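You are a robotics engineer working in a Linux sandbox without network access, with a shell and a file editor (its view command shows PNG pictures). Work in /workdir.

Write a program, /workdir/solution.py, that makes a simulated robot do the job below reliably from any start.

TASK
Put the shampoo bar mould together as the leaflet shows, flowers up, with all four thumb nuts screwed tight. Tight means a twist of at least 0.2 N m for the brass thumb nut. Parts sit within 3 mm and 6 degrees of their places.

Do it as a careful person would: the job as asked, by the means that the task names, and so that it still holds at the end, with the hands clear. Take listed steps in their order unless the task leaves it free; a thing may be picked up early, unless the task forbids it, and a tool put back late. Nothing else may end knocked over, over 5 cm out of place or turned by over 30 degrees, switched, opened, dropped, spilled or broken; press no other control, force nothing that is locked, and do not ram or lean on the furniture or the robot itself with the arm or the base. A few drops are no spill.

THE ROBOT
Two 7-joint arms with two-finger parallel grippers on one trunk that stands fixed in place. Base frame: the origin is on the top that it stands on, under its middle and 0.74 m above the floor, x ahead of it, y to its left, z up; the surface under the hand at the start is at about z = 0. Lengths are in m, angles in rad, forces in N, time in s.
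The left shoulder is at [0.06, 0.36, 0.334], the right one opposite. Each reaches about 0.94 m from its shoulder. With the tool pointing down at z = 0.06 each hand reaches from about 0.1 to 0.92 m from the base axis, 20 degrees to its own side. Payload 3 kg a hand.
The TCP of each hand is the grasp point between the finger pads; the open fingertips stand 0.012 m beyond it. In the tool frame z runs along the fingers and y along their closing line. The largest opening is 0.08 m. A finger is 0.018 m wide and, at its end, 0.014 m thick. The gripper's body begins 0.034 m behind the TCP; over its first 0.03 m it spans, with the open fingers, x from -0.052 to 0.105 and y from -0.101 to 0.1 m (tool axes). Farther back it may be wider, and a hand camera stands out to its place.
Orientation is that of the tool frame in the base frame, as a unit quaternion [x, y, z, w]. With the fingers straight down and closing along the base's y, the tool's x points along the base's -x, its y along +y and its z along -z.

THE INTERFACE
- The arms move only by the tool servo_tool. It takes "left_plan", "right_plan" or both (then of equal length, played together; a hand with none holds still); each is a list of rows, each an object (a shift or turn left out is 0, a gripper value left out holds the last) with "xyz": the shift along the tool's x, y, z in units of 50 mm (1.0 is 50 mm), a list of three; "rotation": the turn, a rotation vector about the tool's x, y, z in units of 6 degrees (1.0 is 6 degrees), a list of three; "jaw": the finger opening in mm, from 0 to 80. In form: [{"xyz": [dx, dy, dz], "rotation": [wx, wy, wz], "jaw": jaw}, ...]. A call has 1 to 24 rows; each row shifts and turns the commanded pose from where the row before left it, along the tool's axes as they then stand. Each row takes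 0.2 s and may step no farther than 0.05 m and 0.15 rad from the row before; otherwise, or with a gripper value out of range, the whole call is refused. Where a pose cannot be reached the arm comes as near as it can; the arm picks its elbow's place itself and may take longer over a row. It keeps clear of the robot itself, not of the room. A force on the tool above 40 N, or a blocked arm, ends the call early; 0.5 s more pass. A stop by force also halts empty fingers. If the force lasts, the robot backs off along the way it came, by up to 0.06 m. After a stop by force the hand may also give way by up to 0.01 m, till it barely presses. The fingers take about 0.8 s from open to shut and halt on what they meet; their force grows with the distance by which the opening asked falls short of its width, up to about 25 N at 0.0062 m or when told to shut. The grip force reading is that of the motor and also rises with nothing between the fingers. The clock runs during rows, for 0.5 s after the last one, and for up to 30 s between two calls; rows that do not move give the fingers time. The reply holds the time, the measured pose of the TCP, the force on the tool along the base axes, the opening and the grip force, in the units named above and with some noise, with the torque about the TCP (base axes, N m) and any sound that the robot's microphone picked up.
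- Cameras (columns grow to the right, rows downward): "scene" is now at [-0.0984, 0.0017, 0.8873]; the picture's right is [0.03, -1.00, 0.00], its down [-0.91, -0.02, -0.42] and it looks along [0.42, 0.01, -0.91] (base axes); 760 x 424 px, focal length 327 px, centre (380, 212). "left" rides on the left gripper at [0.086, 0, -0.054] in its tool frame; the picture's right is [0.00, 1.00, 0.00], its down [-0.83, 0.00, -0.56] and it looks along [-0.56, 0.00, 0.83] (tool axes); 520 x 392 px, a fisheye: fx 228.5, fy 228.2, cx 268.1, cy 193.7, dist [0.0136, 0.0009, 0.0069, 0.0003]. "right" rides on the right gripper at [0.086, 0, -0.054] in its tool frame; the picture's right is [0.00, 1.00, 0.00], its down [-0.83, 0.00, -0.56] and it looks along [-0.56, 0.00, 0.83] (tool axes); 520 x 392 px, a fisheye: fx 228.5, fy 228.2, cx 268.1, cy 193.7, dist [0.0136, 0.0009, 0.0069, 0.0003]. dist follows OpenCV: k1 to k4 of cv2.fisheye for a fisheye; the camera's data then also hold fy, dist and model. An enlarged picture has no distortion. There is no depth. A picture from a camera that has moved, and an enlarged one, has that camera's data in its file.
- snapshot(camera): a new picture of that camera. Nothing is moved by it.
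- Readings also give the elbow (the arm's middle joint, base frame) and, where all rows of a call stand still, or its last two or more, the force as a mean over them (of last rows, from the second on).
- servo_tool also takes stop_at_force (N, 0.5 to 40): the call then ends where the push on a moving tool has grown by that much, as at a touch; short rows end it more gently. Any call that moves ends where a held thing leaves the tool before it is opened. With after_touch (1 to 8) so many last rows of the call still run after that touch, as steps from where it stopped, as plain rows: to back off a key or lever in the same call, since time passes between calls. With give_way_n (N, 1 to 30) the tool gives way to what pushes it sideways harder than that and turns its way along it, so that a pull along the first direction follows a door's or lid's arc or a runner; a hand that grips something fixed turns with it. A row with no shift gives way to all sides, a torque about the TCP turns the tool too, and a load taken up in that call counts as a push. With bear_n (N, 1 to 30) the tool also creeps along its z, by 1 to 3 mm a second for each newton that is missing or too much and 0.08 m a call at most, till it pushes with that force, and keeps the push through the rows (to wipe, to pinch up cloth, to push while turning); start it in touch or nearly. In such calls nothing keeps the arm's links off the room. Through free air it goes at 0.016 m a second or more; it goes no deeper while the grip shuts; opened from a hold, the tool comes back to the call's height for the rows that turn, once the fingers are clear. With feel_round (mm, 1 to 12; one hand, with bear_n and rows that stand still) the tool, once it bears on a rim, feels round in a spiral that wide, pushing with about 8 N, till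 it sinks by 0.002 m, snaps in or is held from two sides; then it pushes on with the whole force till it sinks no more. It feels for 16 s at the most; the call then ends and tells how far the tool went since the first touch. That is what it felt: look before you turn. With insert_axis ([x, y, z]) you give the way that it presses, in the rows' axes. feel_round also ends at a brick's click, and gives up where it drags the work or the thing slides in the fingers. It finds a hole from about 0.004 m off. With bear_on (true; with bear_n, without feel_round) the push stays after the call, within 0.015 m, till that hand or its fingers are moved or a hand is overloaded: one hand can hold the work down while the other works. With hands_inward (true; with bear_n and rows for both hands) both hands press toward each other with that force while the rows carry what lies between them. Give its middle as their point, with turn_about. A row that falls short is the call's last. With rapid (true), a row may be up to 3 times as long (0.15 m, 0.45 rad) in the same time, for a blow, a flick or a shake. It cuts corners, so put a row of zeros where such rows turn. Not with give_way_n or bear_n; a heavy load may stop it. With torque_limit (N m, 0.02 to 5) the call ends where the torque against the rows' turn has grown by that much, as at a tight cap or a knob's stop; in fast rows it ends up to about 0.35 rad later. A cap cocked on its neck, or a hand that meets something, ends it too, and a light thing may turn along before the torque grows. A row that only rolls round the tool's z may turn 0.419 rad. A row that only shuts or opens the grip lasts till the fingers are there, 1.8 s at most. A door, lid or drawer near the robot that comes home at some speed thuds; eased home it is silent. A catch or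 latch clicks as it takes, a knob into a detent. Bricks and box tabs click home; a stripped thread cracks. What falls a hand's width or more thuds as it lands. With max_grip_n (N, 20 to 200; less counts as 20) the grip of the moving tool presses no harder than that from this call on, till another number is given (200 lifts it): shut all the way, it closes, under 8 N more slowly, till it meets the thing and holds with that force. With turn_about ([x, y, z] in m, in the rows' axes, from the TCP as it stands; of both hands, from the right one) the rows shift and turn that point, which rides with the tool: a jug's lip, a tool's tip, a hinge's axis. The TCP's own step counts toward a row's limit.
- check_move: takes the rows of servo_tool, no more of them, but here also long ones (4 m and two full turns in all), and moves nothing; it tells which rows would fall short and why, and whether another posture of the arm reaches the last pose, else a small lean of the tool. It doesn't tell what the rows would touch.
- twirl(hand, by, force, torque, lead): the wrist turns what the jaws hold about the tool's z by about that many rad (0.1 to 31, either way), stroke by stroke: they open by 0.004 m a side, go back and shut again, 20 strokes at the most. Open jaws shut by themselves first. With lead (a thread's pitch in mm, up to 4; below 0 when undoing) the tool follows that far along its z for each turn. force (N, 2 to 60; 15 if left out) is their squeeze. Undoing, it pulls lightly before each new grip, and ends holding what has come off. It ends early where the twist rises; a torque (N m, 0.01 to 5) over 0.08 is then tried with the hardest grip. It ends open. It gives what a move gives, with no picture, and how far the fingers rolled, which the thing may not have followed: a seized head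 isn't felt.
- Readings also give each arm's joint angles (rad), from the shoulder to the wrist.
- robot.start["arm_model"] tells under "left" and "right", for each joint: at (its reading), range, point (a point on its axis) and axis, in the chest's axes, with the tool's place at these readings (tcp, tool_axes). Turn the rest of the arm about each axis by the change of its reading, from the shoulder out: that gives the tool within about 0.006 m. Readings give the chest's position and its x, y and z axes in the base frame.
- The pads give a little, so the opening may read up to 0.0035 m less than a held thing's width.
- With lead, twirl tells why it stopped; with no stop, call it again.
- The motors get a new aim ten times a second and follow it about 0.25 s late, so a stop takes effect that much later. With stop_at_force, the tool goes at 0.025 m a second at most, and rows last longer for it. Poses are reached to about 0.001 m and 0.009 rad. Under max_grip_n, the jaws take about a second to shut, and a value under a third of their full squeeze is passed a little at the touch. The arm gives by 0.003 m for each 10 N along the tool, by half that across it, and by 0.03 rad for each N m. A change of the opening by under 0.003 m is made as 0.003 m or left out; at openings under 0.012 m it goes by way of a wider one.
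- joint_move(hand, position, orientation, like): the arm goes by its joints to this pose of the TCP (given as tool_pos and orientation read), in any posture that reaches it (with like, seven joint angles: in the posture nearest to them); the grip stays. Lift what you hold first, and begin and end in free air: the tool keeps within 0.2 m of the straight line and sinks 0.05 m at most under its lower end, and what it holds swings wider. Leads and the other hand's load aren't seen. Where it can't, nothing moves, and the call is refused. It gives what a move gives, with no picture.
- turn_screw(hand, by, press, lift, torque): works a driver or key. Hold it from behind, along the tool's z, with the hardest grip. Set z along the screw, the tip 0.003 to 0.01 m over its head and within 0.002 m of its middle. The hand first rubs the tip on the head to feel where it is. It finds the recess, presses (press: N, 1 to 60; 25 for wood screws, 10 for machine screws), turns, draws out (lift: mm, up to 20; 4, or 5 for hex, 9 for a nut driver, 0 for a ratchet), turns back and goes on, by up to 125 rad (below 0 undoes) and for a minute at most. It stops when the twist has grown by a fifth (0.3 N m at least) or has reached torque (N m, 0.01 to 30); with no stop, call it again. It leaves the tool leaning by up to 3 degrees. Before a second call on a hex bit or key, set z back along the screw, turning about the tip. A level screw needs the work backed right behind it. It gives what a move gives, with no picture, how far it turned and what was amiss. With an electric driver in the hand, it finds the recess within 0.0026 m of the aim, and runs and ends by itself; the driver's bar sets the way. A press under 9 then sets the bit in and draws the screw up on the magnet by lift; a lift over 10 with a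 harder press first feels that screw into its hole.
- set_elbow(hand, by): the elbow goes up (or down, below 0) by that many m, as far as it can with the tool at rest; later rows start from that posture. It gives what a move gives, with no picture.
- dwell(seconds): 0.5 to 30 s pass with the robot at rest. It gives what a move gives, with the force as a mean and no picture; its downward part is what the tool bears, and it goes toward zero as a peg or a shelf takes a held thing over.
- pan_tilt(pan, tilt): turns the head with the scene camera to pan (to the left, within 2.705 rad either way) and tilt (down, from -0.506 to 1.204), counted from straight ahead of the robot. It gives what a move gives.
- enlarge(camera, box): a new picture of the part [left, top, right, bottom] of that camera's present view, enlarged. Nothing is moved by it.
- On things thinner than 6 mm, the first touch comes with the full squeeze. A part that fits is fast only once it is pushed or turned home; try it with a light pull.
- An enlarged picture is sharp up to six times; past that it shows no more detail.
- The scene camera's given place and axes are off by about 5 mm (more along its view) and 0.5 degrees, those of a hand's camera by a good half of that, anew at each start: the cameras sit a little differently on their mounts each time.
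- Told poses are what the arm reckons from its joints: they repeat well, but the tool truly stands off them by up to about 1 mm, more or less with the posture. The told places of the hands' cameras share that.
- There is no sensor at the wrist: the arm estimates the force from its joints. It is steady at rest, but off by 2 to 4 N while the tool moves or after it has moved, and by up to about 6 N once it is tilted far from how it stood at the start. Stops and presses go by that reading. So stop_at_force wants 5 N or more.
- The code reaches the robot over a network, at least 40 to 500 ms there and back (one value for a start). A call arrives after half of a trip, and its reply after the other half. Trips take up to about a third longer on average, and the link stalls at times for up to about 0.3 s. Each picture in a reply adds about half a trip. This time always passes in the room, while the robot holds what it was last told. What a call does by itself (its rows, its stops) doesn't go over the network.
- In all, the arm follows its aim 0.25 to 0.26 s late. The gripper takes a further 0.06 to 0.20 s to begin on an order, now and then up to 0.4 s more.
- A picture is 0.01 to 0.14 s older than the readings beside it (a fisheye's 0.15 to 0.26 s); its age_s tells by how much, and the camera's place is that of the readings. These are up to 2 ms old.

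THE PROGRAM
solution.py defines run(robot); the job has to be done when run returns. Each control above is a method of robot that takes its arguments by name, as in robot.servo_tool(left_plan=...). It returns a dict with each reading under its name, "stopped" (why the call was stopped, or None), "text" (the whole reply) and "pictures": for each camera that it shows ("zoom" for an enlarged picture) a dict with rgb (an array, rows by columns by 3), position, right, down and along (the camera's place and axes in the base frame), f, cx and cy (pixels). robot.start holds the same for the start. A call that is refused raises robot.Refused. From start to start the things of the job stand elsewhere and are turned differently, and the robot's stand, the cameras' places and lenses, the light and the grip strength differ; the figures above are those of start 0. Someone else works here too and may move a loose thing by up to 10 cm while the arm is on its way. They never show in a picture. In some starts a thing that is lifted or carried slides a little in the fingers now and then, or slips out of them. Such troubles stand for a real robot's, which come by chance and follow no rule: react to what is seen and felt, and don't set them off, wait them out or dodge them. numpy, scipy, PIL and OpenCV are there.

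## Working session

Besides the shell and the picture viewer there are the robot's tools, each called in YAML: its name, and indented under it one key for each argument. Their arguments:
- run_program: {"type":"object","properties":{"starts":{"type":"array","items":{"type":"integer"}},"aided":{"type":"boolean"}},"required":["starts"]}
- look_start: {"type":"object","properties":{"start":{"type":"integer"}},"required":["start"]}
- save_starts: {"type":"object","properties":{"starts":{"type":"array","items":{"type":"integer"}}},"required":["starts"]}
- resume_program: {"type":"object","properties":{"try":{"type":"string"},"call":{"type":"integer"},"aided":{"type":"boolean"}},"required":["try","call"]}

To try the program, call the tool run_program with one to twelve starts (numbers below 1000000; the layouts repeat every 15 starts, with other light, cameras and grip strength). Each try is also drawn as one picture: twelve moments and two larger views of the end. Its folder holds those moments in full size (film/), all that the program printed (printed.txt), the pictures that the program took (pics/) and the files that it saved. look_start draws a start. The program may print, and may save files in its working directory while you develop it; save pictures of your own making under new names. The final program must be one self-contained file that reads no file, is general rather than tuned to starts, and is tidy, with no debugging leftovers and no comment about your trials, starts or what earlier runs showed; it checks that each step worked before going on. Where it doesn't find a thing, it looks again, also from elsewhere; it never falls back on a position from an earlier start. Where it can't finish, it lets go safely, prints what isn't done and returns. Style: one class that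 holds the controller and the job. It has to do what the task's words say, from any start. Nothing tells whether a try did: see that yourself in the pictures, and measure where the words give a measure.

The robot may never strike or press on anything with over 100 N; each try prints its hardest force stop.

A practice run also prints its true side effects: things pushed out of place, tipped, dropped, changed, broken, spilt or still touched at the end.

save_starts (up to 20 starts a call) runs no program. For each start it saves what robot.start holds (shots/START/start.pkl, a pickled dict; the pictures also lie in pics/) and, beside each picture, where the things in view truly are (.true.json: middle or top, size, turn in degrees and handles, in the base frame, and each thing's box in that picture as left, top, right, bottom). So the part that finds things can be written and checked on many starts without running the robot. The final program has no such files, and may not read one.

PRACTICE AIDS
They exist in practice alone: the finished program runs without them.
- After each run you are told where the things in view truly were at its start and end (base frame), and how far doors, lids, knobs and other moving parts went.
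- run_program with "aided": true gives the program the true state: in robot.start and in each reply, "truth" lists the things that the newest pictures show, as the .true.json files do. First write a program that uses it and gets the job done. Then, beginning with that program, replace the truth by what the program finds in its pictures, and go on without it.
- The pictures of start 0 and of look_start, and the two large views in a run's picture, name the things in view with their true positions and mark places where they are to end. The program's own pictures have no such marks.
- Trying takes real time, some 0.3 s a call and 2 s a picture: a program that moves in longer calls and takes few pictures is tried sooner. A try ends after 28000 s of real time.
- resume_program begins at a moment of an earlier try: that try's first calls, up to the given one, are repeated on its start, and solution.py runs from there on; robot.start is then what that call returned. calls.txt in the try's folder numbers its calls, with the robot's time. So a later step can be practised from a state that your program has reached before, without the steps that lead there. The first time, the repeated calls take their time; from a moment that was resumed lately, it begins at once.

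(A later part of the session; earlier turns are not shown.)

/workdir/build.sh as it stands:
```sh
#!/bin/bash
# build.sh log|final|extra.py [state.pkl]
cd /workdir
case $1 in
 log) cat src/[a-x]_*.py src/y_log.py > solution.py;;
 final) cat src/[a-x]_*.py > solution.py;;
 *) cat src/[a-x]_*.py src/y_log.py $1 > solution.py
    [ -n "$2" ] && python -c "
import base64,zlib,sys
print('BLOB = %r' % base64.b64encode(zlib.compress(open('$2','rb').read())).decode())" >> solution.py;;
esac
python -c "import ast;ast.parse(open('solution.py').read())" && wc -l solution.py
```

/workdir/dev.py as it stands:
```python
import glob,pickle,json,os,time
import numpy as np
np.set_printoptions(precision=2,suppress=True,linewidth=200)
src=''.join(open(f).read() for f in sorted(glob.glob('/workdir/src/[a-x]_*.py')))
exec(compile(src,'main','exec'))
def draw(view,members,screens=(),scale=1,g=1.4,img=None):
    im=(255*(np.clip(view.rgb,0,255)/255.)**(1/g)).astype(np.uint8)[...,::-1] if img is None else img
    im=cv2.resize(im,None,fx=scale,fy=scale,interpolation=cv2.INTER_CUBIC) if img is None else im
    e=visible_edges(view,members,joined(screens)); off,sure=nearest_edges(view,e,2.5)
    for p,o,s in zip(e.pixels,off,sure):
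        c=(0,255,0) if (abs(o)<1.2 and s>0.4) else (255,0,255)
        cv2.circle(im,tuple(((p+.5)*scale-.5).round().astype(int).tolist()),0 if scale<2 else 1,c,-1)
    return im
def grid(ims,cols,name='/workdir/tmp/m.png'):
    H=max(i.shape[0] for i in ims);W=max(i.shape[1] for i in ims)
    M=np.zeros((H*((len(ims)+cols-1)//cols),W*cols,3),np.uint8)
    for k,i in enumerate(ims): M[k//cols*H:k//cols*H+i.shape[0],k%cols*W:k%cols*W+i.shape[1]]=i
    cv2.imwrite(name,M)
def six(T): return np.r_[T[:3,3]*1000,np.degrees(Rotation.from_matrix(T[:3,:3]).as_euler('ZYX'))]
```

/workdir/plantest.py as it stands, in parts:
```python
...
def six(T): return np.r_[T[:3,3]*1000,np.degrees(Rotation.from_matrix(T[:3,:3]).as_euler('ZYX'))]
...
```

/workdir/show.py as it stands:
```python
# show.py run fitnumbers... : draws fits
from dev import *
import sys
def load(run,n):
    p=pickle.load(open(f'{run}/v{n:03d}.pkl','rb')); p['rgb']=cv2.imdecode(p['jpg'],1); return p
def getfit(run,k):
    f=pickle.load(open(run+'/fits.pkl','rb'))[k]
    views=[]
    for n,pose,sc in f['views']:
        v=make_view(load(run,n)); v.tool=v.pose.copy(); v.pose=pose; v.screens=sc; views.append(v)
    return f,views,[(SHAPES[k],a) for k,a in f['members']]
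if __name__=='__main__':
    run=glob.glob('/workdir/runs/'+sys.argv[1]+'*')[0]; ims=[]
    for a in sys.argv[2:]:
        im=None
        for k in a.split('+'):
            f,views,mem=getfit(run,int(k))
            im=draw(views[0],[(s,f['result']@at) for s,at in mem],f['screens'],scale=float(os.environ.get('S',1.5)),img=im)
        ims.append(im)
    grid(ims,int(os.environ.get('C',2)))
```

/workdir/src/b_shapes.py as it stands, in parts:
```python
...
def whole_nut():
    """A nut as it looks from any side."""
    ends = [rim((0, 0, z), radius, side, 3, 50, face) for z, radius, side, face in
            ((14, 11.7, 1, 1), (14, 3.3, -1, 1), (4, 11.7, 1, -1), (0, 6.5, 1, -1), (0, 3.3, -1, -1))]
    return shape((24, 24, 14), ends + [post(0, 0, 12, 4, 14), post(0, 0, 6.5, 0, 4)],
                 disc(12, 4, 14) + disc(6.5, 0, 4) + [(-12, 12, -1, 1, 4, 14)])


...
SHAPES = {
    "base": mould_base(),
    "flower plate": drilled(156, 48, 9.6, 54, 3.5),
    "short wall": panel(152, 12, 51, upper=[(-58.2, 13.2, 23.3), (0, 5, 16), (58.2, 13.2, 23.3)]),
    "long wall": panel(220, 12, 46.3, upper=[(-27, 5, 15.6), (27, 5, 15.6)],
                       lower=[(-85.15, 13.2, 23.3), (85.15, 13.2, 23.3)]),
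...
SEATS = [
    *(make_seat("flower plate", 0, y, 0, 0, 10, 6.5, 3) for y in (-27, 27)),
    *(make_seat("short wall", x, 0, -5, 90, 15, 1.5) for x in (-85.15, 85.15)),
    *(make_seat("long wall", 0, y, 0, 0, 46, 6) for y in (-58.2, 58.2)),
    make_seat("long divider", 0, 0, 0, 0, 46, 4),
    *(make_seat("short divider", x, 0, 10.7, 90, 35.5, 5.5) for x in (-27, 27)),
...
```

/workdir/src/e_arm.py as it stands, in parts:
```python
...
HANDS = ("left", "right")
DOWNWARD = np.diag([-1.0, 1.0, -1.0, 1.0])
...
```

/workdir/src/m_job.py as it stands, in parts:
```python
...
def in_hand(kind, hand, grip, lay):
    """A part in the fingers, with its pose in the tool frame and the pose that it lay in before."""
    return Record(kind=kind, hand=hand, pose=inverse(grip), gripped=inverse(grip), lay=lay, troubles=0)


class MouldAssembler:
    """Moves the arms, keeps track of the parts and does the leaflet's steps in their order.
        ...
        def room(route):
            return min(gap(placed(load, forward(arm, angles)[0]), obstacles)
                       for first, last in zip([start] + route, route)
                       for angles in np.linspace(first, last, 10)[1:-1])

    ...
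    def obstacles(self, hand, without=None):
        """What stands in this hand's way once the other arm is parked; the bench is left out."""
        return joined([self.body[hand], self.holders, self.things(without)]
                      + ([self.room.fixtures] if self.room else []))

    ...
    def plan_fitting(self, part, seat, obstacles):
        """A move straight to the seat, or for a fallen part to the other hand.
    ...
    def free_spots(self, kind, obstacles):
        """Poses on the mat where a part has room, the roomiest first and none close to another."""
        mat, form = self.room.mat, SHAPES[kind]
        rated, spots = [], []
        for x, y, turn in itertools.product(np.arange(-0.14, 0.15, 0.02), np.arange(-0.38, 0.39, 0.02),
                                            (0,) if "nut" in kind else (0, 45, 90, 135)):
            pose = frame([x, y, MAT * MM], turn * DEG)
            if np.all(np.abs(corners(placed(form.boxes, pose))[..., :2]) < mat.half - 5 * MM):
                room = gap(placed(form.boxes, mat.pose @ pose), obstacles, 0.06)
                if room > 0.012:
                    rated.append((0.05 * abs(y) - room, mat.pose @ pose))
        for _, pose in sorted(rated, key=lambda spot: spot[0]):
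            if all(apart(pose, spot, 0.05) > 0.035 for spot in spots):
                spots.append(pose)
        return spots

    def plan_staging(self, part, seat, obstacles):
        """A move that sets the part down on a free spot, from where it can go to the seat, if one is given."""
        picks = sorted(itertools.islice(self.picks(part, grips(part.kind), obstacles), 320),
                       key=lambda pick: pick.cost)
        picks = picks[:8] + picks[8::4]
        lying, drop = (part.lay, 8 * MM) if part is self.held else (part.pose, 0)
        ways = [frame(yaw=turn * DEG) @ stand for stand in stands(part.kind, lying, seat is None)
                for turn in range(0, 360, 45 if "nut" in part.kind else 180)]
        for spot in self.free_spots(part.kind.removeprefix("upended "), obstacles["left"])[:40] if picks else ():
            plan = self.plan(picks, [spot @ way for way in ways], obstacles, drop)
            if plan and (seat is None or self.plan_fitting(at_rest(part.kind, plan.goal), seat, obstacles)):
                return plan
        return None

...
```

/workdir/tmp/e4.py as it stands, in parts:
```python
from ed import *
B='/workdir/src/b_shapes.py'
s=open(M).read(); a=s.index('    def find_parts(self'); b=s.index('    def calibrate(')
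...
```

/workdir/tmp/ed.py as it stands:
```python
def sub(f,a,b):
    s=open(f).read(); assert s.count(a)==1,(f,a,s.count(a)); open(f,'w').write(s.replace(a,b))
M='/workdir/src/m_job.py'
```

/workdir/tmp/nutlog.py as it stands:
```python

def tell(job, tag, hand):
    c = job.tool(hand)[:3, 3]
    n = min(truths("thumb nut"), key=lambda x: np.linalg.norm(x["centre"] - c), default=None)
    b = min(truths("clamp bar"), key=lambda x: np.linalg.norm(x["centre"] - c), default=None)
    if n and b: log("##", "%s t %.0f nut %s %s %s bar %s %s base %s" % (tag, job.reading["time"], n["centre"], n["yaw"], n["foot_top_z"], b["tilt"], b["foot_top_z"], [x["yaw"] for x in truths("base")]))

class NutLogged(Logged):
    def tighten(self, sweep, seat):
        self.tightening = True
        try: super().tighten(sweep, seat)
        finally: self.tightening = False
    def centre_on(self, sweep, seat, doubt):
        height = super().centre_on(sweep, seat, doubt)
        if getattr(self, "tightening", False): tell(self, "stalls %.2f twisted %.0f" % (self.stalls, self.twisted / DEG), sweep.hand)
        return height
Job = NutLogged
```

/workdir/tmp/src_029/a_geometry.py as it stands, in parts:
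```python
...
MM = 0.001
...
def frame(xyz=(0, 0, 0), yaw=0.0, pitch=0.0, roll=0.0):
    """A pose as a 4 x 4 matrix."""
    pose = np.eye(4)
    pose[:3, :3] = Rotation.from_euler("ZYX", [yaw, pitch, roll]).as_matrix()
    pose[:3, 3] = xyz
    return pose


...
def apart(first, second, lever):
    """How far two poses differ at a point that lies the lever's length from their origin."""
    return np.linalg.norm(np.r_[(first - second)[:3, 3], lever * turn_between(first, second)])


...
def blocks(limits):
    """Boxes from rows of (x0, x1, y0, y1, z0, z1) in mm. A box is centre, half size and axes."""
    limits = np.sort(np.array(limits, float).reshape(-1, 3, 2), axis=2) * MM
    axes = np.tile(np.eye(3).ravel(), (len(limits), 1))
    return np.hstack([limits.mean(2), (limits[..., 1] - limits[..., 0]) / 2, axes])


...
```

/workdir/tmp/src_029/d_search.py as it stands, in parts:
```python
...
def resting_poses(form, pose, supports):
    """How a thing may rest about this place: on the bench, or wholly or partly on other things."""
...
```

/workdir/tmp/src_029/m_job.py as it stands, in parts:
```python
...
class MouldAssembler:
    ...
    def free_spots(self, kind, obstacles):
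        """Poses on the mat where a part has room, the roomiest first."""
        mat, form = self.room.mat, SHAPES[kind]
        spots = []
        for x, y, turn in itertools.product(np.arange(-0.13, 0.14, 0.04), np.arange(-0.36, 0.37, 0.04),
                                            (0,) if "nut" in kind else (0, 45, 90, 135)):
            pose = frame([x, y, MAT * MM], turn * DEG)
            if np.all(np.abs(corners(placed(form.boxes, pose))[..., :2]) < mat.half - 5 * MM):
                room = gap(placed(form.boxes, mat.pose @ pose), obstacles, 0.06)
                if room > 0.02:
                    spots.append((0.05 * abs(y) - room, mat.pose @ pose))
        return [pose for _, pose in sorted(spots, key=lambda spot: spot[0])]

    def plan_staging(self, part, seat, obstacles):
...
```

```bash
cd /workdir; export PYTHONPATH=$PYTHONPATH:.:tmp OMP_NUM_THREADS=1; grep -v "fit#" runs/030_start177/log.txt | grep -v "^  [0-9]" | cut -c1-200; cat > tmp/e1.py <<'E'
from ed import *
sub(M,'''        """Poses on the mat where a part has room, the roomiest first and none close to another."""
        mat, form = self.room.mat, SHAPES[kind]
        rated, spots = [], []
''','''        """Some forty poses on the mat where a part has room, the roomiest first."""
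        mat, form = self.room.mat, SHAPES[kind]
        spots = []
''')
sub(M,'''                    rated.append((0.05 * abs(y) - room, mat.pose @ pose))
        for _, pose in sorted(rated, key=lambda spot: spot[0]):
            if all(apart(pose, spot, 0.05) > 0.035 for spot in spots):
                spots.append(pose)
        return spots
''','''                    spots.append((0.05 * abs(y) - room, mat.pose @ pose))
        return [pose for _, pose in sorted(spots, key=lambda spot: spot[0])[::len(spots) // 40 + 1]]
''')
sub(M,'''obstacles["left"])[:40] if picks''','''obstacles["left"]) if picks''')
E
python tmp/e1.py; cat > tmp/t8.py <<'E'
import warnings; warnings.filterwarnings("ignore")
from show import *
st=pickle.load(open('shots/0/start.pkl','rb'))
for f in sorted(glob.glob('runs/026_start1*')):
    s0=sorted(glob.glob(f+'/state*.pkl'))[0]
    out=[]
    for hand in HANDS:
      for off in (-14,14):
        job=MouldAssembler(Record(start=st)); vars(job).update(pickle.load(open(s0,'rb')))
        job.mistaken=[]; job.refused=[]
        part=max((p for p in job.loose if p.kind=='flower plate'),key=lambda p:p.pose[1,3])
        job.loose=[p for p in job.loose if p is not part]
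        job.held=in_hand('flower plate',hand,frame([off*MM,0,14.5*MM])@DOWNWARD,np.eye(4))
        around={h:job.obstacles(h) for h in HANDS}
        sp=job.free_spots('flower plate',around['left'])
        plan=job.plan_staging(job.held,None,around)
        out.append('%s %d: %d %s fit %s'%(hand,off,len(sp),bool(plan),bool(job.plan_fitting(job.held,SEATS[0],around))))
    print(f[-3:],' | '.join(out),flush=True)
E
python tmp/t8.py
```

```text
SURVEY missing []
      thumb nut [  55.5 -161.3    0.     0.    -0.    -0. ] truth-est [1.5 3.3 5. ] yaw -38.0 tilt 90
DONE recover  fitted 14 call 5 t 836 real 10 s
TAKE thumb nut [  55.5 -161.3    0.     0.    -0.    -0. ] left grip [ 8.2  2.2 17.3 15.  45.  -0. ] roll 0 cost 9.5 open 40/40 drop 0.0 goal [228.8 -91.2   8.2 -44.7   0.    0. ]
LIE upended thumb nut [  57.8 -157.7    0.  -129.5   -0.1    0. ] truth-est [-0.8 -0.4 -0. ] yaw -88.5 tilt 90
TAKE upended thumb nut [  57.8 -157.7    0.  -129.5   -0.1    0. ] left grip [ -6.9   0.   20.  180.   35.    0. ] roll -9 cost 16.2 open 38/38 drop 0.0 goal [228.8 -91.2   8.2  90.3   0.    0. ]
TAKE upended thumb nut [228.8 -91.2   8.2  90.3   0.    0. ] left grip [  3.1  -0.   21.4 180.  -15.    0. ] roll -9 cost 12.1 open 38/38 drop 0.0 goal [221.9 -84.4  10.6 135.3 -54.    0. ]
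TAKE upended thumb nut [227.9 -90.7   8.1  85.1   0.3 -11.6] right grip [  3.1  -0.   18.9 180.  -15.    0. ] roll 0 cost 14.9 open 38/38 drop 0.0 goal [261.9 -84.2  10.6 135.3 -54.    0. ]
TAKE upended thumb nut [227.1 -91.2   8.8  82.2   0.4 -11.6] left grip [  3.1  -0.   21.4 180.  -15.    0. ] roll -9 cost 12.6 open 38/38 drop 0.0 goal [221.9 -84.4  10.6 135.3 -54.    0. ]
TAKE thumb nut [231.7 -94.1   8.2 135.3   0.    0. ] left grip [ 0.   0.  14.5 75.   0.   0. ] roll 0 cost 1.2 open 40/40 drop 0.0 goal [410.1  10.   86.2  91.1  -0.1  -0.3]
    proud 5.3
DONE fill thumb nut fitted 15 call 79 t 978 real 528 s
165 left -14: 6 True fit True | left 14: 6 True fit True | right -14: 6 True fit True | right 14: 6 True fit True
166 left -14: 19 True fit True | left 14: 19 True fit True | right -14: 19 True fit True | right 14: 19 True fit True
167 left -14: 6 True fit True | left 14: 6 True fit True | right -14: 6 True fit True | right 14: 6 True fit True
168 left -14: 9 True fit True | left 14: 9 True fit True | right -14: 9 True fit True | right 14: 9 True fit True
169 left -14: 3 True fit True | left 14: 3 True fit True | right -14: 3 True fit True | right 14: 3 True fit True
170 left -14: 18 True fit True | left 14: 18 True fit True | right -14: 18 True fit True | right 14: 18 True fit True
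171 left -14: 14 True fit True | left 14: 14 True fit True | right -14: 14 True fit True | right 14: 14 True fit True
172 left -14: 11 True fit True | left 14: 11 True fit True | right -14: 11 True fit True | right 14: 11 True fit True
173 left -14: 2 True fit True | left 14: 2 True fit True | right -14: 2 True fit True | right 14: 2 True fit True
175 left -14: 2 True fit True | left 14: 2 True fit True | right -14: 2 True fit True | right 14: 2 True fit True
177 left -14: 2 True fit True | left 14: 2 True fit True | right -14: 2 True fit True | right 14: 2 True fit True
178 left -14: 1 True fit True | left 14: 1 True fit True | right -14: 1 True fit True | right 14: 1 True fit True
```

```bash
cd /workdir; cat src/d_search.py; grep -n "upended" runs/030_start177/log.txt | cut -c1-220 | head -30
```

```text
# ---------------------------------------------------------------- finding things by colour
# A colour is log(red / green), log(blue / green) and log(green), each less that of the mat.

CELL = 2 * MM
BENCH = np.stack(np.meshgrid(np.arange(-0.02, 0.64, CELL), np.arange(-0.56, 0.66, CELL),
                             indexing="ij"), -1)
COLOURS = {
    "mat": ((0.0, 0.0, -0.05), (0.025, 0.04, 0.4)),
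    "table": ((0.18, -0.14, 0.3), (0.03, 0.05, 0.4)),
    "light wood": ((0.37, -0.35, 0.0), (0.05, 0.08, 0.4)),
    "dark wood": ((0.39, -0.18, -0.75), (0.07, 0.09, 0.35)),
    "pink": ((0.58, 0.19, 0.0), (0.12, 0.08, 0.4)),
    "pale": ((0.105, 0.025, 0.35), (0.04, 0.045, 0.4)),
    "cloth": ((-0.5, 0.05, -0.3), (0.12, 0.06, 0.5)),
    "brass": ((0.39, -1.25, -0.3), (0.1, 0.3, 0.5)),
}
PAINT = {"base": "light wood", "flower plate": "pink", "short wall": "dark wood",
         "long wall": "light wood", "thumb nut": "brass", "clamp bar": "pale",
         "long divider": "pale", "short divider": "pale"}
KINDS = list(PAINT)[1:]
PAINT.update({kind: PAINT[proper(kind)] for kind in SHAPES if fallen(kind)})
FLOORS = np.array([MAT, 33, 74]) * MM
CEILINGS = np.array([MAT + 1, 39, 90]) * MM
ASIDES = np.array([(0, 0, 0), (5, 0, 0), (-5, 0, 0), (0, 5, 0), (0, -5, 0)]) * MM


def colours_at(views, points):
    """The colour that one camera's views show at a grid of points; NaN where none shows it."""
    total, count = np.zeros(points.shape, np.float32), np.zeros(points.shape[:2] + (1,), np.float32)
    for view in views:
        pixels = project(view, points)
        shown = np.all((pixels > 0) & (pixels < view.size - 1), axis=-1) & in_sight(view, pixels)
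        total += read(view.rgb, pixels) * shown[..., None]
        count += shown[..., None]
    red, green, blue = np.moveaxis(np.log(total / np.where(count > 0, count, np.nan) + 4), -1, 0)
    return np.stack([red - green, blue - green, green], -1)


def level(height):
    return np.dstack([BENCH, np.full(BENCH.shape[:2], height)])


def mat_colour(views):
    """The mat's colour in these views: that of the greenest of the large surfaces."""
    colours = colours_at(views, level(MAT * MM)[::3, ::3]).reshape(-1, 3)
    colours = colours[np.isfinite(colours[:, 0])]
    seeds = colours[::len(colours) // 400 + 1]
    alike = np.all(np.abs(seeds[:, None, :2] - colours[:, :2]) < (0.025, 0.05), axis=2)
    counts = alike.sum(1)
    large = counts > 0.15 * counts.max()
    greenest = large & (seeds[:, 0] < seeds[large, 0].min() + 0.04)
    return np.median(colours[alike[np.argmax(counts * greenest)]], axis=0)


def materials(colours):
    """For each name in COLOURS, how likely each of the colours is to show it."""
    likely = {name: np.exp(-0.5 * (((np.nan_to_num(colours, nan=9) - mean) / width) ** 2).sum(-1))
              for name, (mean, width) in COLOURS.items()}
    total = sum(likely.values()) + 0.002
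    return {name: (value / total).astype(np.float32) for name, value in likely.items()}


def make_sight(views):
    """One camera's views of the bench, with maps of the materials at any height."""
    mat = mat_colour(views)

    def at(points):
        return materials(colours_at(views, points) - mat)

    return Record(views=views, at=at, chart=functools.cache(lambda height: at(level(height))))


def find_patch(sight, material, height):
    """A box of this height round all that shows a material, its x pointing ahead, or None."""
    area = cv2.morphologyEx((sight.chart(MAT * MM)[material] > 0.5).astype(np.uint8), cv2.MORPH_OPEN,
                            np.ones((9, 9)))
    count, labels, stats, _ = cv2.connectedComponentsWithStats(area)
    if count < 2:
        return None
    sizes = stats[:, cv2.CC_STAT_AREA] * (np.arange(count) > 0)
    points = BENCH[(sizes > 0.1 * sizes.max())[labels]]
    yaw = wrap(cv2.minAreaRect((points / MM).astype(np.float32))[2], 90) * DEG
    local = points @ frame(yaw=yaw)[:2, :2]
    low, high = local.min(0), local.max(0)
    pose, half = frame(yaw=yaw) @ frame([*(low + high) / 2, 0]), (high - low) / 2
    limits = np.r_[np.outer(half, [-1, 1]).ravel() / MM, 0, height]
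    return Record(pose=pose, boxes=placed(blocks(limits), pose))


def matches(chart, size, count):
    """The level poses where a rectangle of this size covers the chart best and stands out of it."""
    half, border = np.array(size[:2]) / 2, 6 * MM
    reach = int((np.linalg.norm(half) + 2 * border) / CELL)
    offsets = np.stack(np.mgrid[-reach:reach + 1, -reach:reach + 1], -1) * CELL
    padded = np.pad(chart, reach)
    yaws = np.arange(0, np.pi, 3 * DEG if half[0] > 20 * MM else np.pi)
    best, best_yaw = np.full(chart.shape, -1.0), np.zeros(chart.shape)
    for yaw in yaws:
        outside = (np.abs(offsets @ frame(yaw=yaw)[:2, :2]) - half).max(-1)
        inside = np.clip(0.5 - outside / CELL, 0, 1)
        ring = (outside > CELL) & (outside < CELL + border)
        kernel = (inside / inside.sum() - 0.7 * ring / ring.sum()).astype(np.float32)
        score = cv2.matchTemplate(padded, kernel, cv2.TM_CCORR)
        best, best_yaw = np.maximum(score, best), np.where(score > best, yaw, best_yaw)
    poses = []
    while len(poses) < count and best.max() > 0.2:
        cell = np.unravel_index(best.argmax(), best.shape)
        poses.append(frame([*BENCH[cell], 0], best_yaw[cell]))
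        local = np.abs((BENCH - BENCH[cell]) @ poses[-1][:2, :2])
        best[np.all(local < np.maximum(half, 9 * MM), axis=-1)] = -1
    return poses


def settled(form, pose, supports):
    """The pose in which a thing comes to rest when it is lowered onto the supports at this place."""
    flat, half = frame(apply(pose, form.middle) * [1, 1, 0], heading(pose)), form.size[:2] / 2
    lines = [np.linspace(-side, side, 15 + int(side / 2 / MM)) * 0.99 for side in half]
    grid = np.stack(np.meshgrid(*lines, 0), -1).reshape(-1, 3)
    floor = np.maximum(1 - first_hits(apply(flat, grid) + UP, -UP, supports), 0)
    lift = floor - first_hits(grid, UP, form.boxes)
    solid = np.isfinite(lift)
    plane = np.column_stack([grid[solid, :2], np.ones(solid.sum())])
    *slope, height = linprog(UP, -plane, -lift[solid], bounds=[(-0.65, 0.65)] * 2 + [(0, None)]).x
    tilt = frame(pitch=-np.arcsin(slope[0]), roll=np.arcsin(slope[1]))
    return shifted(flat @ tilt, (height * UP - flat[:3, :3] @ apply(tilt, form.middle) * [1, 1, 0]))


def distinct(form, poses):
    """The poses, without those in which a thing lies as high and as tipped as in an earlier one."""
    heights = np.array([corners(placed(form.boxes, pose))[..., 2].ravel() for pose in poses])
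    return [pose for index, pose in enumerate(poses)
            if np.all(np.abs(heights[:index] - heights[index]).max(1) > 2 * MM)]


def resting_poses(form, pose, supports):
    """How a thing may rest about this place: on the bench, or wholly or partly on other things."""
    reach = np.linalg.norm(form.size) / 2 + 5 * MM
    column = placed(blocks([(-1, 1, -1, 1, 0, ROD_TOP)]), frame(pose[:3, 3] * [1, 1, 0]))
    supports = supports[[gap(column, box[None], reach) < reach for box in supports]]
    tops, poses = corners(supports)[..., 2].max(1), []
    for ceiling, aside in itertools.product(CEILINGS, ASIDES):
        poses.append(settled(form, shifted(pose, aside), supports[tops < ceiling]))
    return [pose for pose in distinct(form, poses) if gap(placed(form.boxes, pose), supports) > -6 * MM]


def tilt_of(pose):
    return np.arccos(min(pose[2, 2], 1))


def raised(pose):
    return pose[2, 3] > (MAT + 3) * MM


def sureness(found):
    """How well a picture bears out a fit, as a whole and in the least sure of its level ways."""
    return (found.support + found.by_axis[[0, 1, 5]].min()) / 2 * min(found.amount / 25, 1)


def fit_resting(views, form, starts, across, screens, steady=False):
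    """The best fit of a thing from some poses that it may rest in.

    A steady fit favours that the thing is still in the first of these poses.
    """
    def near(start, rough=True):
        tilt = tilt_of(start) / DEG
        doubt = spread(across, 1 if tilt > 1 or raised(start) else 0.4, tilt * form.size[0] + 0.4,
                       across * (0.5 if form.size[0] > 20 * MM else 3))
        axes = frame(yaw=heading(start))[:3, :3]
        return fit(views, [(form, np.eye(4))], start, doubt, screens, axes, rough)

    fits = ([near(starts[0], rough=False)] if steady else []) + [near(start) for start in starts]
    best = max(fits, key=lambda found: sureness(found) + 0.1 * (steady and found is fits[0]))
    if best.support > 0.45 and best.by_axis[0] < 0.55 and not (steady and best is fits[0]):
        slid = [near(best.pose @ frame([steps * across * MM, 0, 0])) for steps in (-2, -1, 1, 2)]
        best = max([best] + slid, key=lambda found: sureness(found) + 0.05 * (found is best))
    return best


def paint_share(sight, kind, pose):
    """The share of a thing's top that shows its colour at this pose."""
    shares = np.stack(np.mgrid[-0.4:0.4:9j, -0.3:0.3:3j, 1:1:1j], -1)[:, :, 0]
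    return sight.at(apply(pose, shares * SHAPES[kind].size))[PAINT[kind]].mean()


def likeness(view, kind, found):
    """How well a close view bears out a fit, with the marks that tell which way up a part lies."""
    def shades(radius, turn, middles=(0,)):
        points = [(middle + radius * np.cos(angle), radius * np.sin(angle), SHAPES[kind].size[2] / MM)
                  for middle in middles for angle in np.arange(turn, 360, 60) * DEG]
        return np.log(read(view.rgb, project(view, apply(found.pose, MM * np.array([points]))))[..., 1] + 4)

    if kind == "flower plate":
        return found.support + np.median(shades(13, 0, FLOWERS) - shades(13, 30, FLOWERS)) - 0.1
    if "nut" in kind:
        return found.support - 0.1 * shades(1.5, 0).mean() - 0.07 * (kind in ON_EDGE)
    return found.support


def likely_places(sight, kind, floor, count, alike):
    """Level poses where a thing's colour is seen and isn't that of the boxes that look alike."""
    size, eye = SHAPES[kind].size, sight.views[0].pose[:3, 3]
    height = round(floor + size[2] * (0.7 if "divider" in kind else 0.95), 3)
    foot = sight.chart(floor)
    chart = np.minimum(sight.chart(height)[PAINT[kind]], 1 - foot["mat"] - foot["table"])
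    shown = chart > 0.1
    chart[shown] *= ~hidden(eye + (level(height)[shown] - eye) * eye[2] / (eye[2] - height), eye, alike)
    return matches(chart, size, count)


def find_room(sight):
    """The mat, the surfaces that things lie on and what else the hands have to keep clear of."""
    patch, cloth = find_patch(sight, "mat", MAT), find_patch(sight, "cloth", 50)
    pad, sheet = SHAPES["mat"], SHAPES["leaflet"]
    mat = patch and fit(sight.views, [(pad, np.eye(4))], patch.pose, spread(6, 0.1, 0.05, 0.5))
    if not mat or mat.support < 0.25:
        raise RuntimeError("the mat isn't seen")
    mat = Record(pose=frame(mat.pose[:3, 3] * [1, 1, 0], heading(mat.pose)), half=pad.size[:2] / 2)
    behind = mat.pose @ frame([mat.half[0] + 6 * MM, 0, 0], 90 * DEG, 0, 30 * DEG)
    leaflet = placed(sheet.boxes, fit(sight.views, [(sheet, np.eye(4))], behind,
                                      spread(8, 0.1, 0.2, 1)).pose, MM)
    back, end = mat.half / MM
    fences = blocks([(back + 210, 800, -800, 800, 0, 1000), (-800, 800, end + 175, end + 400, 0, 130),
                     (-800, 800, -end - 245, -end - 400, 0, 1000)])
    table = blocks([(-500, 1000, -1000, 1000, -50, 0)])
    return Record(mat=mat, bench=joined([placed(pad.boxes, mat.pose), table]), leaflet=leaflet,
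                  fixtures=joined([leaflet, placed(fences, mat.pose)] + ([cloth.boxes] if cloth else [])))


11:    fit#4 v5 rated upended thumb nut [  64.8 -158.5    0.    -3.3    0.1   -0. ] d [ 1.6 -0.8 -0.   0.   0.1 -3.3] sup 0.40 sure 0.33 n 53 truth-est [-7.8  0.5 -0. ] yaw -34.7 tilt 90
12:    fit#5 v5 rated upended thumb nut [  63.  -164.4    0.    40.7    0.     0. ] d [-4.8 -4.6 -0.   0.  -0.  -4.3] sup 0.35 sure 0.29 n 39 truth-est [-6.   6.4 -0. ] yaw -78.7 tilt 90
13:    fit#6 v5 rated upended thumb nut [  55.2 -162.5    0.1   68.4   -0.    -0.1] d [ -4.8   8.    0.   -0.1  -0.  -21.6] sup 0.38 sure 0.37 n 52 truth-est [ 1.8  4.5 -0.1] yaw 73.6 tilt 90
14:    fit#7 v5 rated upended thumb nut [  63.9 -168.3    0.   149.8    0.     0. ] d [-8.   7.  -0.   0.   0.  14.8] sup 0.40 sure 0.36 n 64 truth-est [-6.9 10.3 -0. ] yaw -7.8 tilt 90
15:    fit#8 v5 rated upended thumb nut [  57.4 -159.5    0.  -164.7   -0.     0. ] d [ 5.8  1.8  0.  -0.  -0.  15.3] sup 0.37 sure 0.33 n 28 truth-est [-0.4  1.5 -0. ] yaw -53.3 tilt 90
16:    fit#9 v5 rated upended thumb nut [  57.8 -157.7    0.  -129.5   -0.1    0. ] d [ 3.8 -3.9  0.  -0.  -0.1  5.5] sup 0.68 sure 0.57 n 43 truth-est [-0.8 -0.4 -0. ] yaw -88.5 tilt 90
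17:    fit#10 v5 rated upended thumb nut [  61.7 -160.7   -0.  -117.4   -0.1    0. ] d [  3.   -1.6  -0.    0.   -0.1 -27.4] sup 0.60 sure 0.52 n 52 truth-est [-4.7  2.7  0. ] yaw 79.4 tilt 90
18:    fit#11 v5 rated upended thumb nut [  64.2 -158.2    0.   -31.5   -0.    -0. ] d [ 1.   0.4  0.   0.  -0.  13.5] sup 0.37 sure 0.37 n 62 truth-est [-7.2  0.2 -0. ] yaw -6.5 tilt 90
20:LIE upended thumb nut [  57.8 -157.7    0.  -129.5   -0.1    0. ] truth-est [-0.8 -0.4 -0. ] yaw -88.5 tilt 90
21:TAKE upended thumb nut [  57.8 -157.7    0.  -129.5   -0.1    0. ] left grip [ -6.9   0.   20.  180.   35.    0. ] roll -9 cost 16.2 open 38/38 drop 0.0 goal [228.8 -91.2   8.2  90.3   0.    0. ]
26:    fit#13 v6 measure_loose upended thumb nut [  58.2 -157.8    0.1 -129.1   -0.     0. ] d [-0.1  0.4  0.  -0.   0.   0.4] sup 0.64 sure 0.55 n 46 truth-est [-1.2 -0.2 -0.1] yaw -88.9 tilt 90
27:    fit#14 v6 measure_loose upended thumb nut [  60.1 -159.2    0.1 -129.2    0.1   11.7] d [-0.2  0.3  0.1 -0.   0.1  0.3] sup 0.61 sure 0.53 n 47 truth-est [-1.2 -0.3  0.1] yaw -88.8 tilt 90
38:    fit#25 v6 rated upended thumb nut [  58.2 -157.8    0.1 -129.    -0.    -0. ] d [-0.  0.  0. -0.  0.  0.] sup 0.66 sure 0.56 n 46 truth-est [-1.2 -0.2 -0.1] yaw -89.0 tilt 90
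40:    fit#26 v7 measure_loose upended thumb nut [  57.9 -157.9    0.1 -130.9    0.1   -0. ] d [ 0.2 -0.1  0.  -0.   0.1 -1.8] sup 0.57 sure 0.52 n 43 truth-est [-0.9 -0.1 -0.1] yaw -87.1 tilt 90
41:    fit#27 v7 measure_loose upended thumb nut [  57.9 -157.9    0.1 -130.9    0.     0. ] d [ 0.2 -0.1  0.   0.   0.1 -1.8] sup 0.57 sure 0.52 n 43 truth-est [-0.9 -0.1 -0.1] yaw -87.1 tilt 90
42:    fit#28 v7 measure_loose upended thumb nut [  59.4 -159.4   -0.  -127.3    0.2   11.6] d [ 0.5 -0.4 -0.  -0.   0.2  1.8] sup 0.51 sure 0.52 n 42 truth-est [-0.5 -0.   0.3] yaw 89.3 tilt 90
49:    fit#35 v7 rated upended thumb nut [  58.  -157.8    0.1 -132.3    0.1   -0. ] d [-0.2  0.  -0.  -0.   0.1 -1.4] sup 0.56 sure 0.52 n 44 truth-est [-1.  -0.2 -0.1] yaw -85.7 tilt 90
50:    fit#36 v7 rated upended thumb nut [  58.7 -158.9    0.1 -127.2    0.3    0. ] d [ 8.4  1.3 -0.   0.   0.1  5.1] sup 0.59 sure 0.52 n 41 truth-est [-1.7  0.9 -0.1] yaw 89.2 tilt 90
51:    fit#37 v7 rated upended thumb nut [  58.2 -157.6    0.  -133.3    0.2   -0. ] d [ 3.8 -0.  -0.  -0.   0.1 -1. ] sup 0.61 sure 0.58 n 44 truth-est [-1.1 -0.4 -0. ] yaw -84.7 tilt 90
52:    fit#38 v7 rated upended thumb nut [  62.  -162.     0.  -135.     0.2    0. ] d [-3.5  5.8 -0.   0.   0.1 -2.7] sup 0.62 sure 0.54 n 47 truth-est [-5.  4. -0.] yaw -83.0 tilt 90
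53:    fit#39 v7 rated upended thumb nut [  58.1 -157.7    0.1 -132.3    0.2   -0. ] d [-8.  -0.   0.  -0.   0.1 -0. ] sup 0.55 sure 0.51 n 43 truth-est [-1.  -0.2 -0.1] yaw -85.7 tilt 90
62:    fit#40 v8 measure_held upended thumb nut [229.2 -93.   47.9  90.3   1.    0.1] d [-1.5 -0.2 -1.2 -0.  -0.7  0. ] sup 0.77 sure 0.67 n 35 truth-est [-0.2 -0.2  0.1] yaw 89.7 tilt 90
63:    fit#41 v8 measure_held upended thumb nut [229.1 -93.2  48.7  90.3   2.4   0.1] d [-1.1 -0.2 -1.9 -0.  -2.1  0. ] sup 0.76 sure 0.67 n 32 truth-est [-0.1 -0.3 -0.7] yaw 89.7 tilt 90
64:    fit#42 v8 measure_held upended thumb nut [229.1 -93.4  48.8  90.3   3.1   0.1] d [-1.3 -0.2 -2.1  0.  -2.8  0. ] sup 0.76 sure 0.66 n 32 truth-est [-0.1 -0.3 -0.8] yaw 89.7 tilt 90
69:TAKE upended thumb nut [228.8 -91.2   8.2  90.3   0.    0. ] left grip [  3.1  -0.   21.4 180.  -15.    0. ] roll -9 cost 12.1 open 38/38 drop 0.0 goal [221.9 -84.4  10.6 135.3 -54.    0. ]
73:    fit#43 v9 measure_loose upended thumb nut [225.4 -90.1   8.2  84.2   0.2   0. ] d [ 1.1  3.4 -0.   0.   0.2 -6.1] sup 0.78 sure 0.76 n 70 truth-est [ 0.6 -1.  -0.2] yaw -86.2 tilt 90
74:    fit#44 v9 measure_loose upended thumb nut [227.9 -90.7   8.1  85.1   0.3 -11.6] d [ 0.5  3.3 -0.1  0.   0.3 -5.2] sup 0.80 sure 0.77 n 69 truth-est [ 0.5 -0.6  0.2] yaw -87.1 tilt 90
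75:TAKE upended thumb nut [227.9 -90.7   8.1  85.1   0.3 -11.6] right grip [  3.1  -0.   18.9 180.  -15.    0. ] roll 0 cost 14.9 open 38/38 drop 0.0 goal [261.9 -84.2  10.6 135.3 -54.    0. ]
80:    fit#45 v10 measure_loose upended thumb nut [227.1 -91.2   8.8  82.2   0.4 -11.6] d [-0.5  0.8  0.7  0.   0.1 -2.9] sup 0.67 sure 0.63 n 69 truth-est [ 1.3 -0.2 -0.5] yaw -84.2 tilt 90
81:TAKE upended thumb nut [227.1 -91.2   8.8  82.2   0.4 -11.6] left grip [  3.1  -0.   21.4 180.  -15.    0. ] roll -9 cost 12.6 open 38/38 drop 0.0 goal [221.9 -84.4  10.6 135.3 -54.    0. ]
```

```bash
cd /workdir; export PYTHONPATH=$PYTHONPATH:.:tmp OMP_NUM_THREADS=1; cat > tmp/e1.py <<'E'
from ed import *
sub('/workdir/src/b_shapes.py','[(-12, 12, -1, 1, 4, 14)]','[(-12, 12, -2, 2, 4, 14)]')
E
python tmp/e1.py; python - <<'E'
import warnings; warnings.filterwarnings("ignore")
from show import *
sup=blocks([(-500, 1000, -1000, 1000, -50, 0)])
for k in SHAPES:
    if k in('mat','leaflet'): continue
    print(k,[six(p).round(1).tolist() for p in resting_poses(SHAPES[k],frame([.2,.1,0],0.4),sup)])
E
cat plantest.py | head -30; (time python plantest.py 106 109 112 115 5 13) 2>&1 | tail -30 | cut -c1-250
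```

```text
base [[200.0, 100.0, 0.0, 22.9, 0.0, 0.0]]
flower plate [[200.0, 100.0, 0.0, 22.9, 0.0, 0.0]]
short wall [[200.0, 100.0, 0.0, 22.9, 0.0, 0.0]]
long wall [[200.0, 100.0, 0.0, 22.9, 0.0, 0.0]]
long divider [[200.0, 100.0, 0.0, 22.9, 0.0, 0.0]]
short divider [[200.0, 100.0, 0.0, 22.9, 0.0, 0.0]]
clamp bar [[200.0, 100.0, 0.0, 22.9, 0.0, 0.0]]
thumb nut [[200.0, 100.0, 0.0, 22.9, 0.0, 0.0]]
fallen short wall [[200.0, 100.0, 0.0, 22.9, 0.0, 0.0]]
fallen long wall [[200.0, 100.0, 0.0, 22.9, 0.0, 0.0]]
fallen long divider [[200.0, 100.0, 0.0, 22.9, 0.0, 0.0]]
fallen short divider [[200.0, 100.0, 0.0, 22.9, 0.0, 0.0]]
fallen clamp bar [[200.0, 100.0, 0.0, 22.9, 0.0, 0.0]]
upended flower plate [[200.0, 100.0, 0.0, 22.9, 0.0, 0.0]]
upended thumb nut [[200.0, 100.0, 0.0, 22.9, 0.0, 0.0]]
fallen flower plate [[200.0, 100.0, 0.0, 22.9, 0.0, 0.0]]
fallen thumb nut [[200.0, 100.0, 0.0, 22.9, 0.0, 0.0]]
# offline: survey from recorded tiles (runs/014), then plan the whole job
import sys
from show import *
C=pickle.load(open('tmp/colours.pkl','rb'))
NAMES = {"mould base": "base", "brass thumb nut": "thumb nut"}
def six(T): return np.r_[T[:3,3]*1000,np.degrees(Rotation.from_matrix(T[:3,:3]).as_euler('ZYX'))]
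st=pickle.load(open('shots/0/start.pkl','rb'))
for n in sys.argv[1:]:
    job=MouldAssembler(Record(start=st)); T=time.time()
    run='runs/014_start'+n
    if not os.path.exists(run): run='runs/014_start106'
    views=[make_view(load(run,k)) for k in range(2,6)]
    for v in views: v.pose=inverse(C[run]['G'])@v.pose
    s=make_sight(views); job.room=find_room(s)
    if run.endswith(n):
        job.find_base(s); job.find_parts(s,KINDS); truth=C[run]['truth']
        print(n,'missing',[k for k in KINDS if job.missing(k)],'err',max(min(np.linalg.norm(apply(p.pose,SHAPES[p.kind].middle)-t['centre'])*1000 for t in truth if NAMES.get(t['name'],t['name'])==p.kind) for p in job.loose).round(1),'%.1fs'%(time.time()-T))
    else:
        truth=json.load(open(f'shots/{n}/pics/000_scene.true.json'))['things']
        sh=frame((np.array(next(t['centre'] for t in truth if t['name']=='long divider'))-[0.493,0.11,0])*[1,1,0])
        r=job.room; r.mat.pose=sh@r.mat.pose; r.bench=placed(r.bench,sh); r.fixtures=placed(r.fixtures,sh)
    for t in truth:
        kind=NAMES.get(t['name'],t['name']); pose=frame([*t['centre'][:2],t['foot_top_z'][0]],t['yaw']*DEG*('nut' not in kind))
        if kind=='base': job.base=on_mat(pose)
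        elif kind in KINDS:
            if t['tilt']>2: pose=min(resting_poses(SHAPES[kind],pose,job.room.bench),key=lambda p:abs(tilt_of(p)/DEG-t["tilt"]))
            job.admit(Record(kind=kind,pose=pose))
    job.holders=joined(holder_boxes(p) for p in job.loose if 'divider' in p.kind)
    out=[]; T=time.time(); worst=0
    for seat in SEATS:
106 missing ['thumb nut'] err 0.8 15.0s
106 r:4.2 l:12.3 lo14:2.9 lo14p:5.1 lo14:2.7 ro14:2.5 rpr9:5.0 ro27:3.6 ro-27:2.9 l:3.7 lo-14p:5.8 l:0.1 Tl10 l:1.3 Tl10 l:2.6 Tl10 r:5.0 Tr5 29.3s worst 5.6
109 missing [] err 5.6 11.0s
109 lo14:7.1 lo-42:10.7 l:3.0 lo14:2.8 l:1.9 l:0.3 lo-14pr-6:8.3 lo-27:2.6 lo27:2.6 l:2.5 lo27:4.0 l:0.0 Tl10 l:0.1 Tl10 STAGE[  58. -233.]->[428. 271.]rp:18.1 r:0.0 Tr10 STAGE[71. 43.]->[388. 251.]rp:10.0 r:0.0 Tr10 21.1s worst 4.1
112 missing [] err 2.6 11.2s
112 l:4.2 l:10.9 l:2.1 l:0.3 l:2.1 ro14:2.2 ro14pr9:5.4 ro27:3.6 ro-27:2.8 l:4.0 l:2.2 l:0.4 Tl10 r:5.5 Tr10 l:2.5 Tl10 l:5.8 Tl10 20.7s worst 4.7
115 missing [] err 2.9 12.7s
115 ro14:5.2 l:11.8 l:1.9 l:1.2 l:1.8 lo-27:1.5 lpr-6:6.5 lo-27:2.5 lo-27:3.0 l:2.2 l:2.2 l:2.5 Tl10 l:4.1 Tl10 STAGE[ 268. -156.]->[ 228. -190.]lp:3.2 l:0.9 Tl10 STAGE[ 259. -401.]->[ 228. -190.]lpr-9:10.2 l:1.2 Tl10 24.9s worst 4.7
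5 r:4.7 l:11.9 l:2.1 lo14:1.0 l:1.9 lo-27:1.9 lpr-9:5.5 lo-27:2.5 lo-27:2.5 l:2.4 l:2.2 STAGE[ 246. -110.]->[448. -79.]lp:4.2 r:2.7 Tr10 l:2.6 Tl10 l:2.3 Tl10 STAGE[ 119. -213.]->[448. -79.]lp:6.9 l:1.2 Tl10 28.2s worst 5.1
13 ro14:4.9 l:12.1 r:3.3 l:2.9 l:1.9 l:0.3 lpr-6:8.1 lo-27:2.7 lo-27:2.5 lp:7.5 l:3.0 r:2.6 Tr10 r:3.8 Tr10 l:1.6 Tl10 l:4.1 Tl10 30.1s worst 6.1

real	3m26.643s
user	3m11.624s
sys	0m1.106s
```

```bash
cd /workdir; export PYTHONPATH=$PYTHONPATH:.:tmp OMP_NUM_THREADS=1; diff -r tmp/src_029 src | head -120; ls runs | tail -4
```

```text
diff -r tmp/src_029/b_shapes.py src/b_shapes.py
129c129
<                  disc(12, 4, 14) + disc(6.5, 0, 4) + [(-12, 12, -1, 1, 4, 14)])
---
>                  disc(12, 4, 14) + disc(6.5, 0, 4) + [(-12, 12, -2, 2, 4, 14)])
207c207
< def stands(kind, lying):
---
> def stands(kind, lying, as_it_is):
210c210
<     A flat part may lean as it lay before. One on edge leans toward its underside.
---
>     A flat part may lean as it lay before. One on edge leans toward its underside, or stays as it is.
213c213
<     if kind in ON_EDGE:
---
>     if kind in ON_EDGE and not as_it_is:
223c223
<     if kind in ON_EDGE:
---
>     if kind in ON_EDGE and tilt_of(pose) > 10 * DEG:
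diff -r tmp/src_029/e_arm.py src/e_arm.py
147c147
<         offsets, turns = (0,), range(0, 360, 180 if kind in ON_EDGE else 15)
---
>         offsets, turns = (0,), range(0, 360, 90 if kind in ON_EDGE else 15)
diff -r tmp/src_029/m_job.py src/m_job.py
551c551
<         """Poses on the mat where a part has room, the roomiest first."""
---
>         """Some forty poses on the mat where a part has room, the roomiest first."""
554c554
<         for x, y, turn in itertools.product(np.arange(-0.13, 0.14, 0.04), np.arange(-0.36, 0.37, 0.04),
---
>         for x, y, turn in itertools.product(np.arange(-0.14, 0.15, 0.02), np.arange(-0.38, 0.39, 0.02),
559c559
<                 if room > 0.02:
---
>                 if room > 0.012:
561c561
<         return [pose for _, pose in sorted(spots, key=lambda spot: spot[0])]
---
>         return [pose for _, pose in sorted(spots, key=lambda spot: spot[0])[::len(spots) // 40 + 1]]
564,565c564,565
<         """A move that sets the part down on a free spot, from where it can be fitted."""
<         picks = sorted(itertools.islice(self.picks(part, grips(part.kind), obstacles), 48),
---
>         """A move that sets the part down on a free spot, from where it can go to the seat, if one is given."""
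>         picks = sorted(itertools.islice(self.picks(part, grips(part.kind), obstacles), 320),
569c569
<         ways = [frame(yaw=turn * DEG) @ stand for stand in stands(part.kind, lying)
---
>         ways = [frame(yaw=turn * DEG) @ stand for stand in stands(part.kind, lying, seat is None)
571c571
<         for spot in self.free_spots(at_rest(part.kind, lying).kind, obstacles["left"])[:40] if picks else ():
---
>         for spot in self.free_spots(part.kind.removeprefix("upended "), obstacles["left"]) if picks else ():
591c591,592
<                 plan = self.plan_staging(part, seat, around)
---
>                 plan = (self.plan_staging(part, seat, around)
>                         or part.kind in ON_EDGE and self.plan_staging(part, None, around))
619,620c620,621
<         width = SHAPES[part.kind].size[1]
<         return max(width - 4.5 * MM, 0.5 * MM) < self.opening(part.hand) < width + 2 * MM
---
>         size = SHAPES[part.kind].size
>         return max(size[:2].min() - 4.5 * MM, 0.5 * MM) < self.opening(part.hand) < size[1] + 2 * MM
028_start167
029_start177
030_start177
031_start167
```

```bash
cd /workdir; export PYTHONPATH=$PYTHONPATH:.:tmp OMP_NUM_THREADS=1; python tmp/mk.py 026_start167,028,28,1,1,flip
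```

```text
2176 solution.py
```

resume_program:
  try: "026_start167"
  call: 28
  aided: true

```text
start 167: the program ran to its end; ended at 138 s after 58 calls; force stops 0; side effects: none; picture: runs/032_start167/film.png
truly, at the start (base frame, m): mould base middle [0.283, 0.11, 0.053], turned -90.0 degrees; flower plate middle [0.378, -0.07, 0.013], turned 0.0 degrees; short wall middle [0.318, 0.372, 0.034], turned 0.0 degrees; long wall middle [0.318, 0.28, 0.031], turned 0.0 degrees; short divider middle [0.378, -0.205, 0.026], turned 0.0 degrees; clamp bar middle [0.318, 0.468, 0.014], turned 0.0 degrees; flower plate middle [0.378, -0.148, 0.013], turned 0.0 degrees; short wall middle [0.318, 0.418, 0.034], turned 0.0 degrees; long wall middle [0.318, 0.326, 0.031], turned 0.0 degrees; short divider middle [0.378, -0.252, 0.026], turned 0.0 degrees; clamp bar middle [0.232, -0.133, 0.014], turned -83.0 degrees; long divider middle [0.443, 0.11, 0.031], turned -90.0 degrees; brass thumb nut middle [0.117, -0.011, 0.007], turned 167.0 degrees; brass thumb nut middle [0.111, -0.101, 0.007], turned -30.0 degrees; brass thumb nut middle [0.195, -0.315, 0.007], turned 115.0 degrees; brass thumb nut middle [0.248, -0.319, 0.007], turned -174.0 degrees
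truly, at the end (base frame, m): mould base middle [0.283, 0.11, 0.053], turned -90.0 degrees; flower plate middle [0.377, -0.07, 0.013], turned 180.0 degrees; short wall middle [0.318, 0.372, 0.034], turned 0.0 degrees; long wall middle [0.318, 0.28, 0.031], turned 0.0 degrees; short divider middle [0.378, -0.205, 0.026], turned 0.0 degrees; clamp bar middle [0.318, 0.468, 0.014], turned 0.0 degrees; flower plate middle [0.256, 0.11, 0.033], turned -90.0 degrees; short wall middle [0.318, 0.418, 0.034], turned 0.0 degrees; long wall middle [0.318, 0.326, 0.031], turned 0.0 degrees; short divider middle [0.378, -0.252, 0.026], turned 0.0 degrees; clamp bar middle [0.232, -0.133, 0.014], turned -83.0 degrees; long divider middle [0.443, 0.11, 0.031], turned -90.0 degrees; brass thumb nut middle [0.117, -0.011, 0.007], turned 167.0 degrees; brass thumb nut middle [0.111, -0.101, 0.007], turned -30.0 degrees; brass thumb nut middle [0.195, -0.315, 0.007], turned 115.0 degrees; brass thumb nut middle [0.248, -0.319, 0.007], turned -174.0 degrees
flipped flower plate call 26
fit a flower plate None
fitted 1 calls 58 views 15 time 137.7
```

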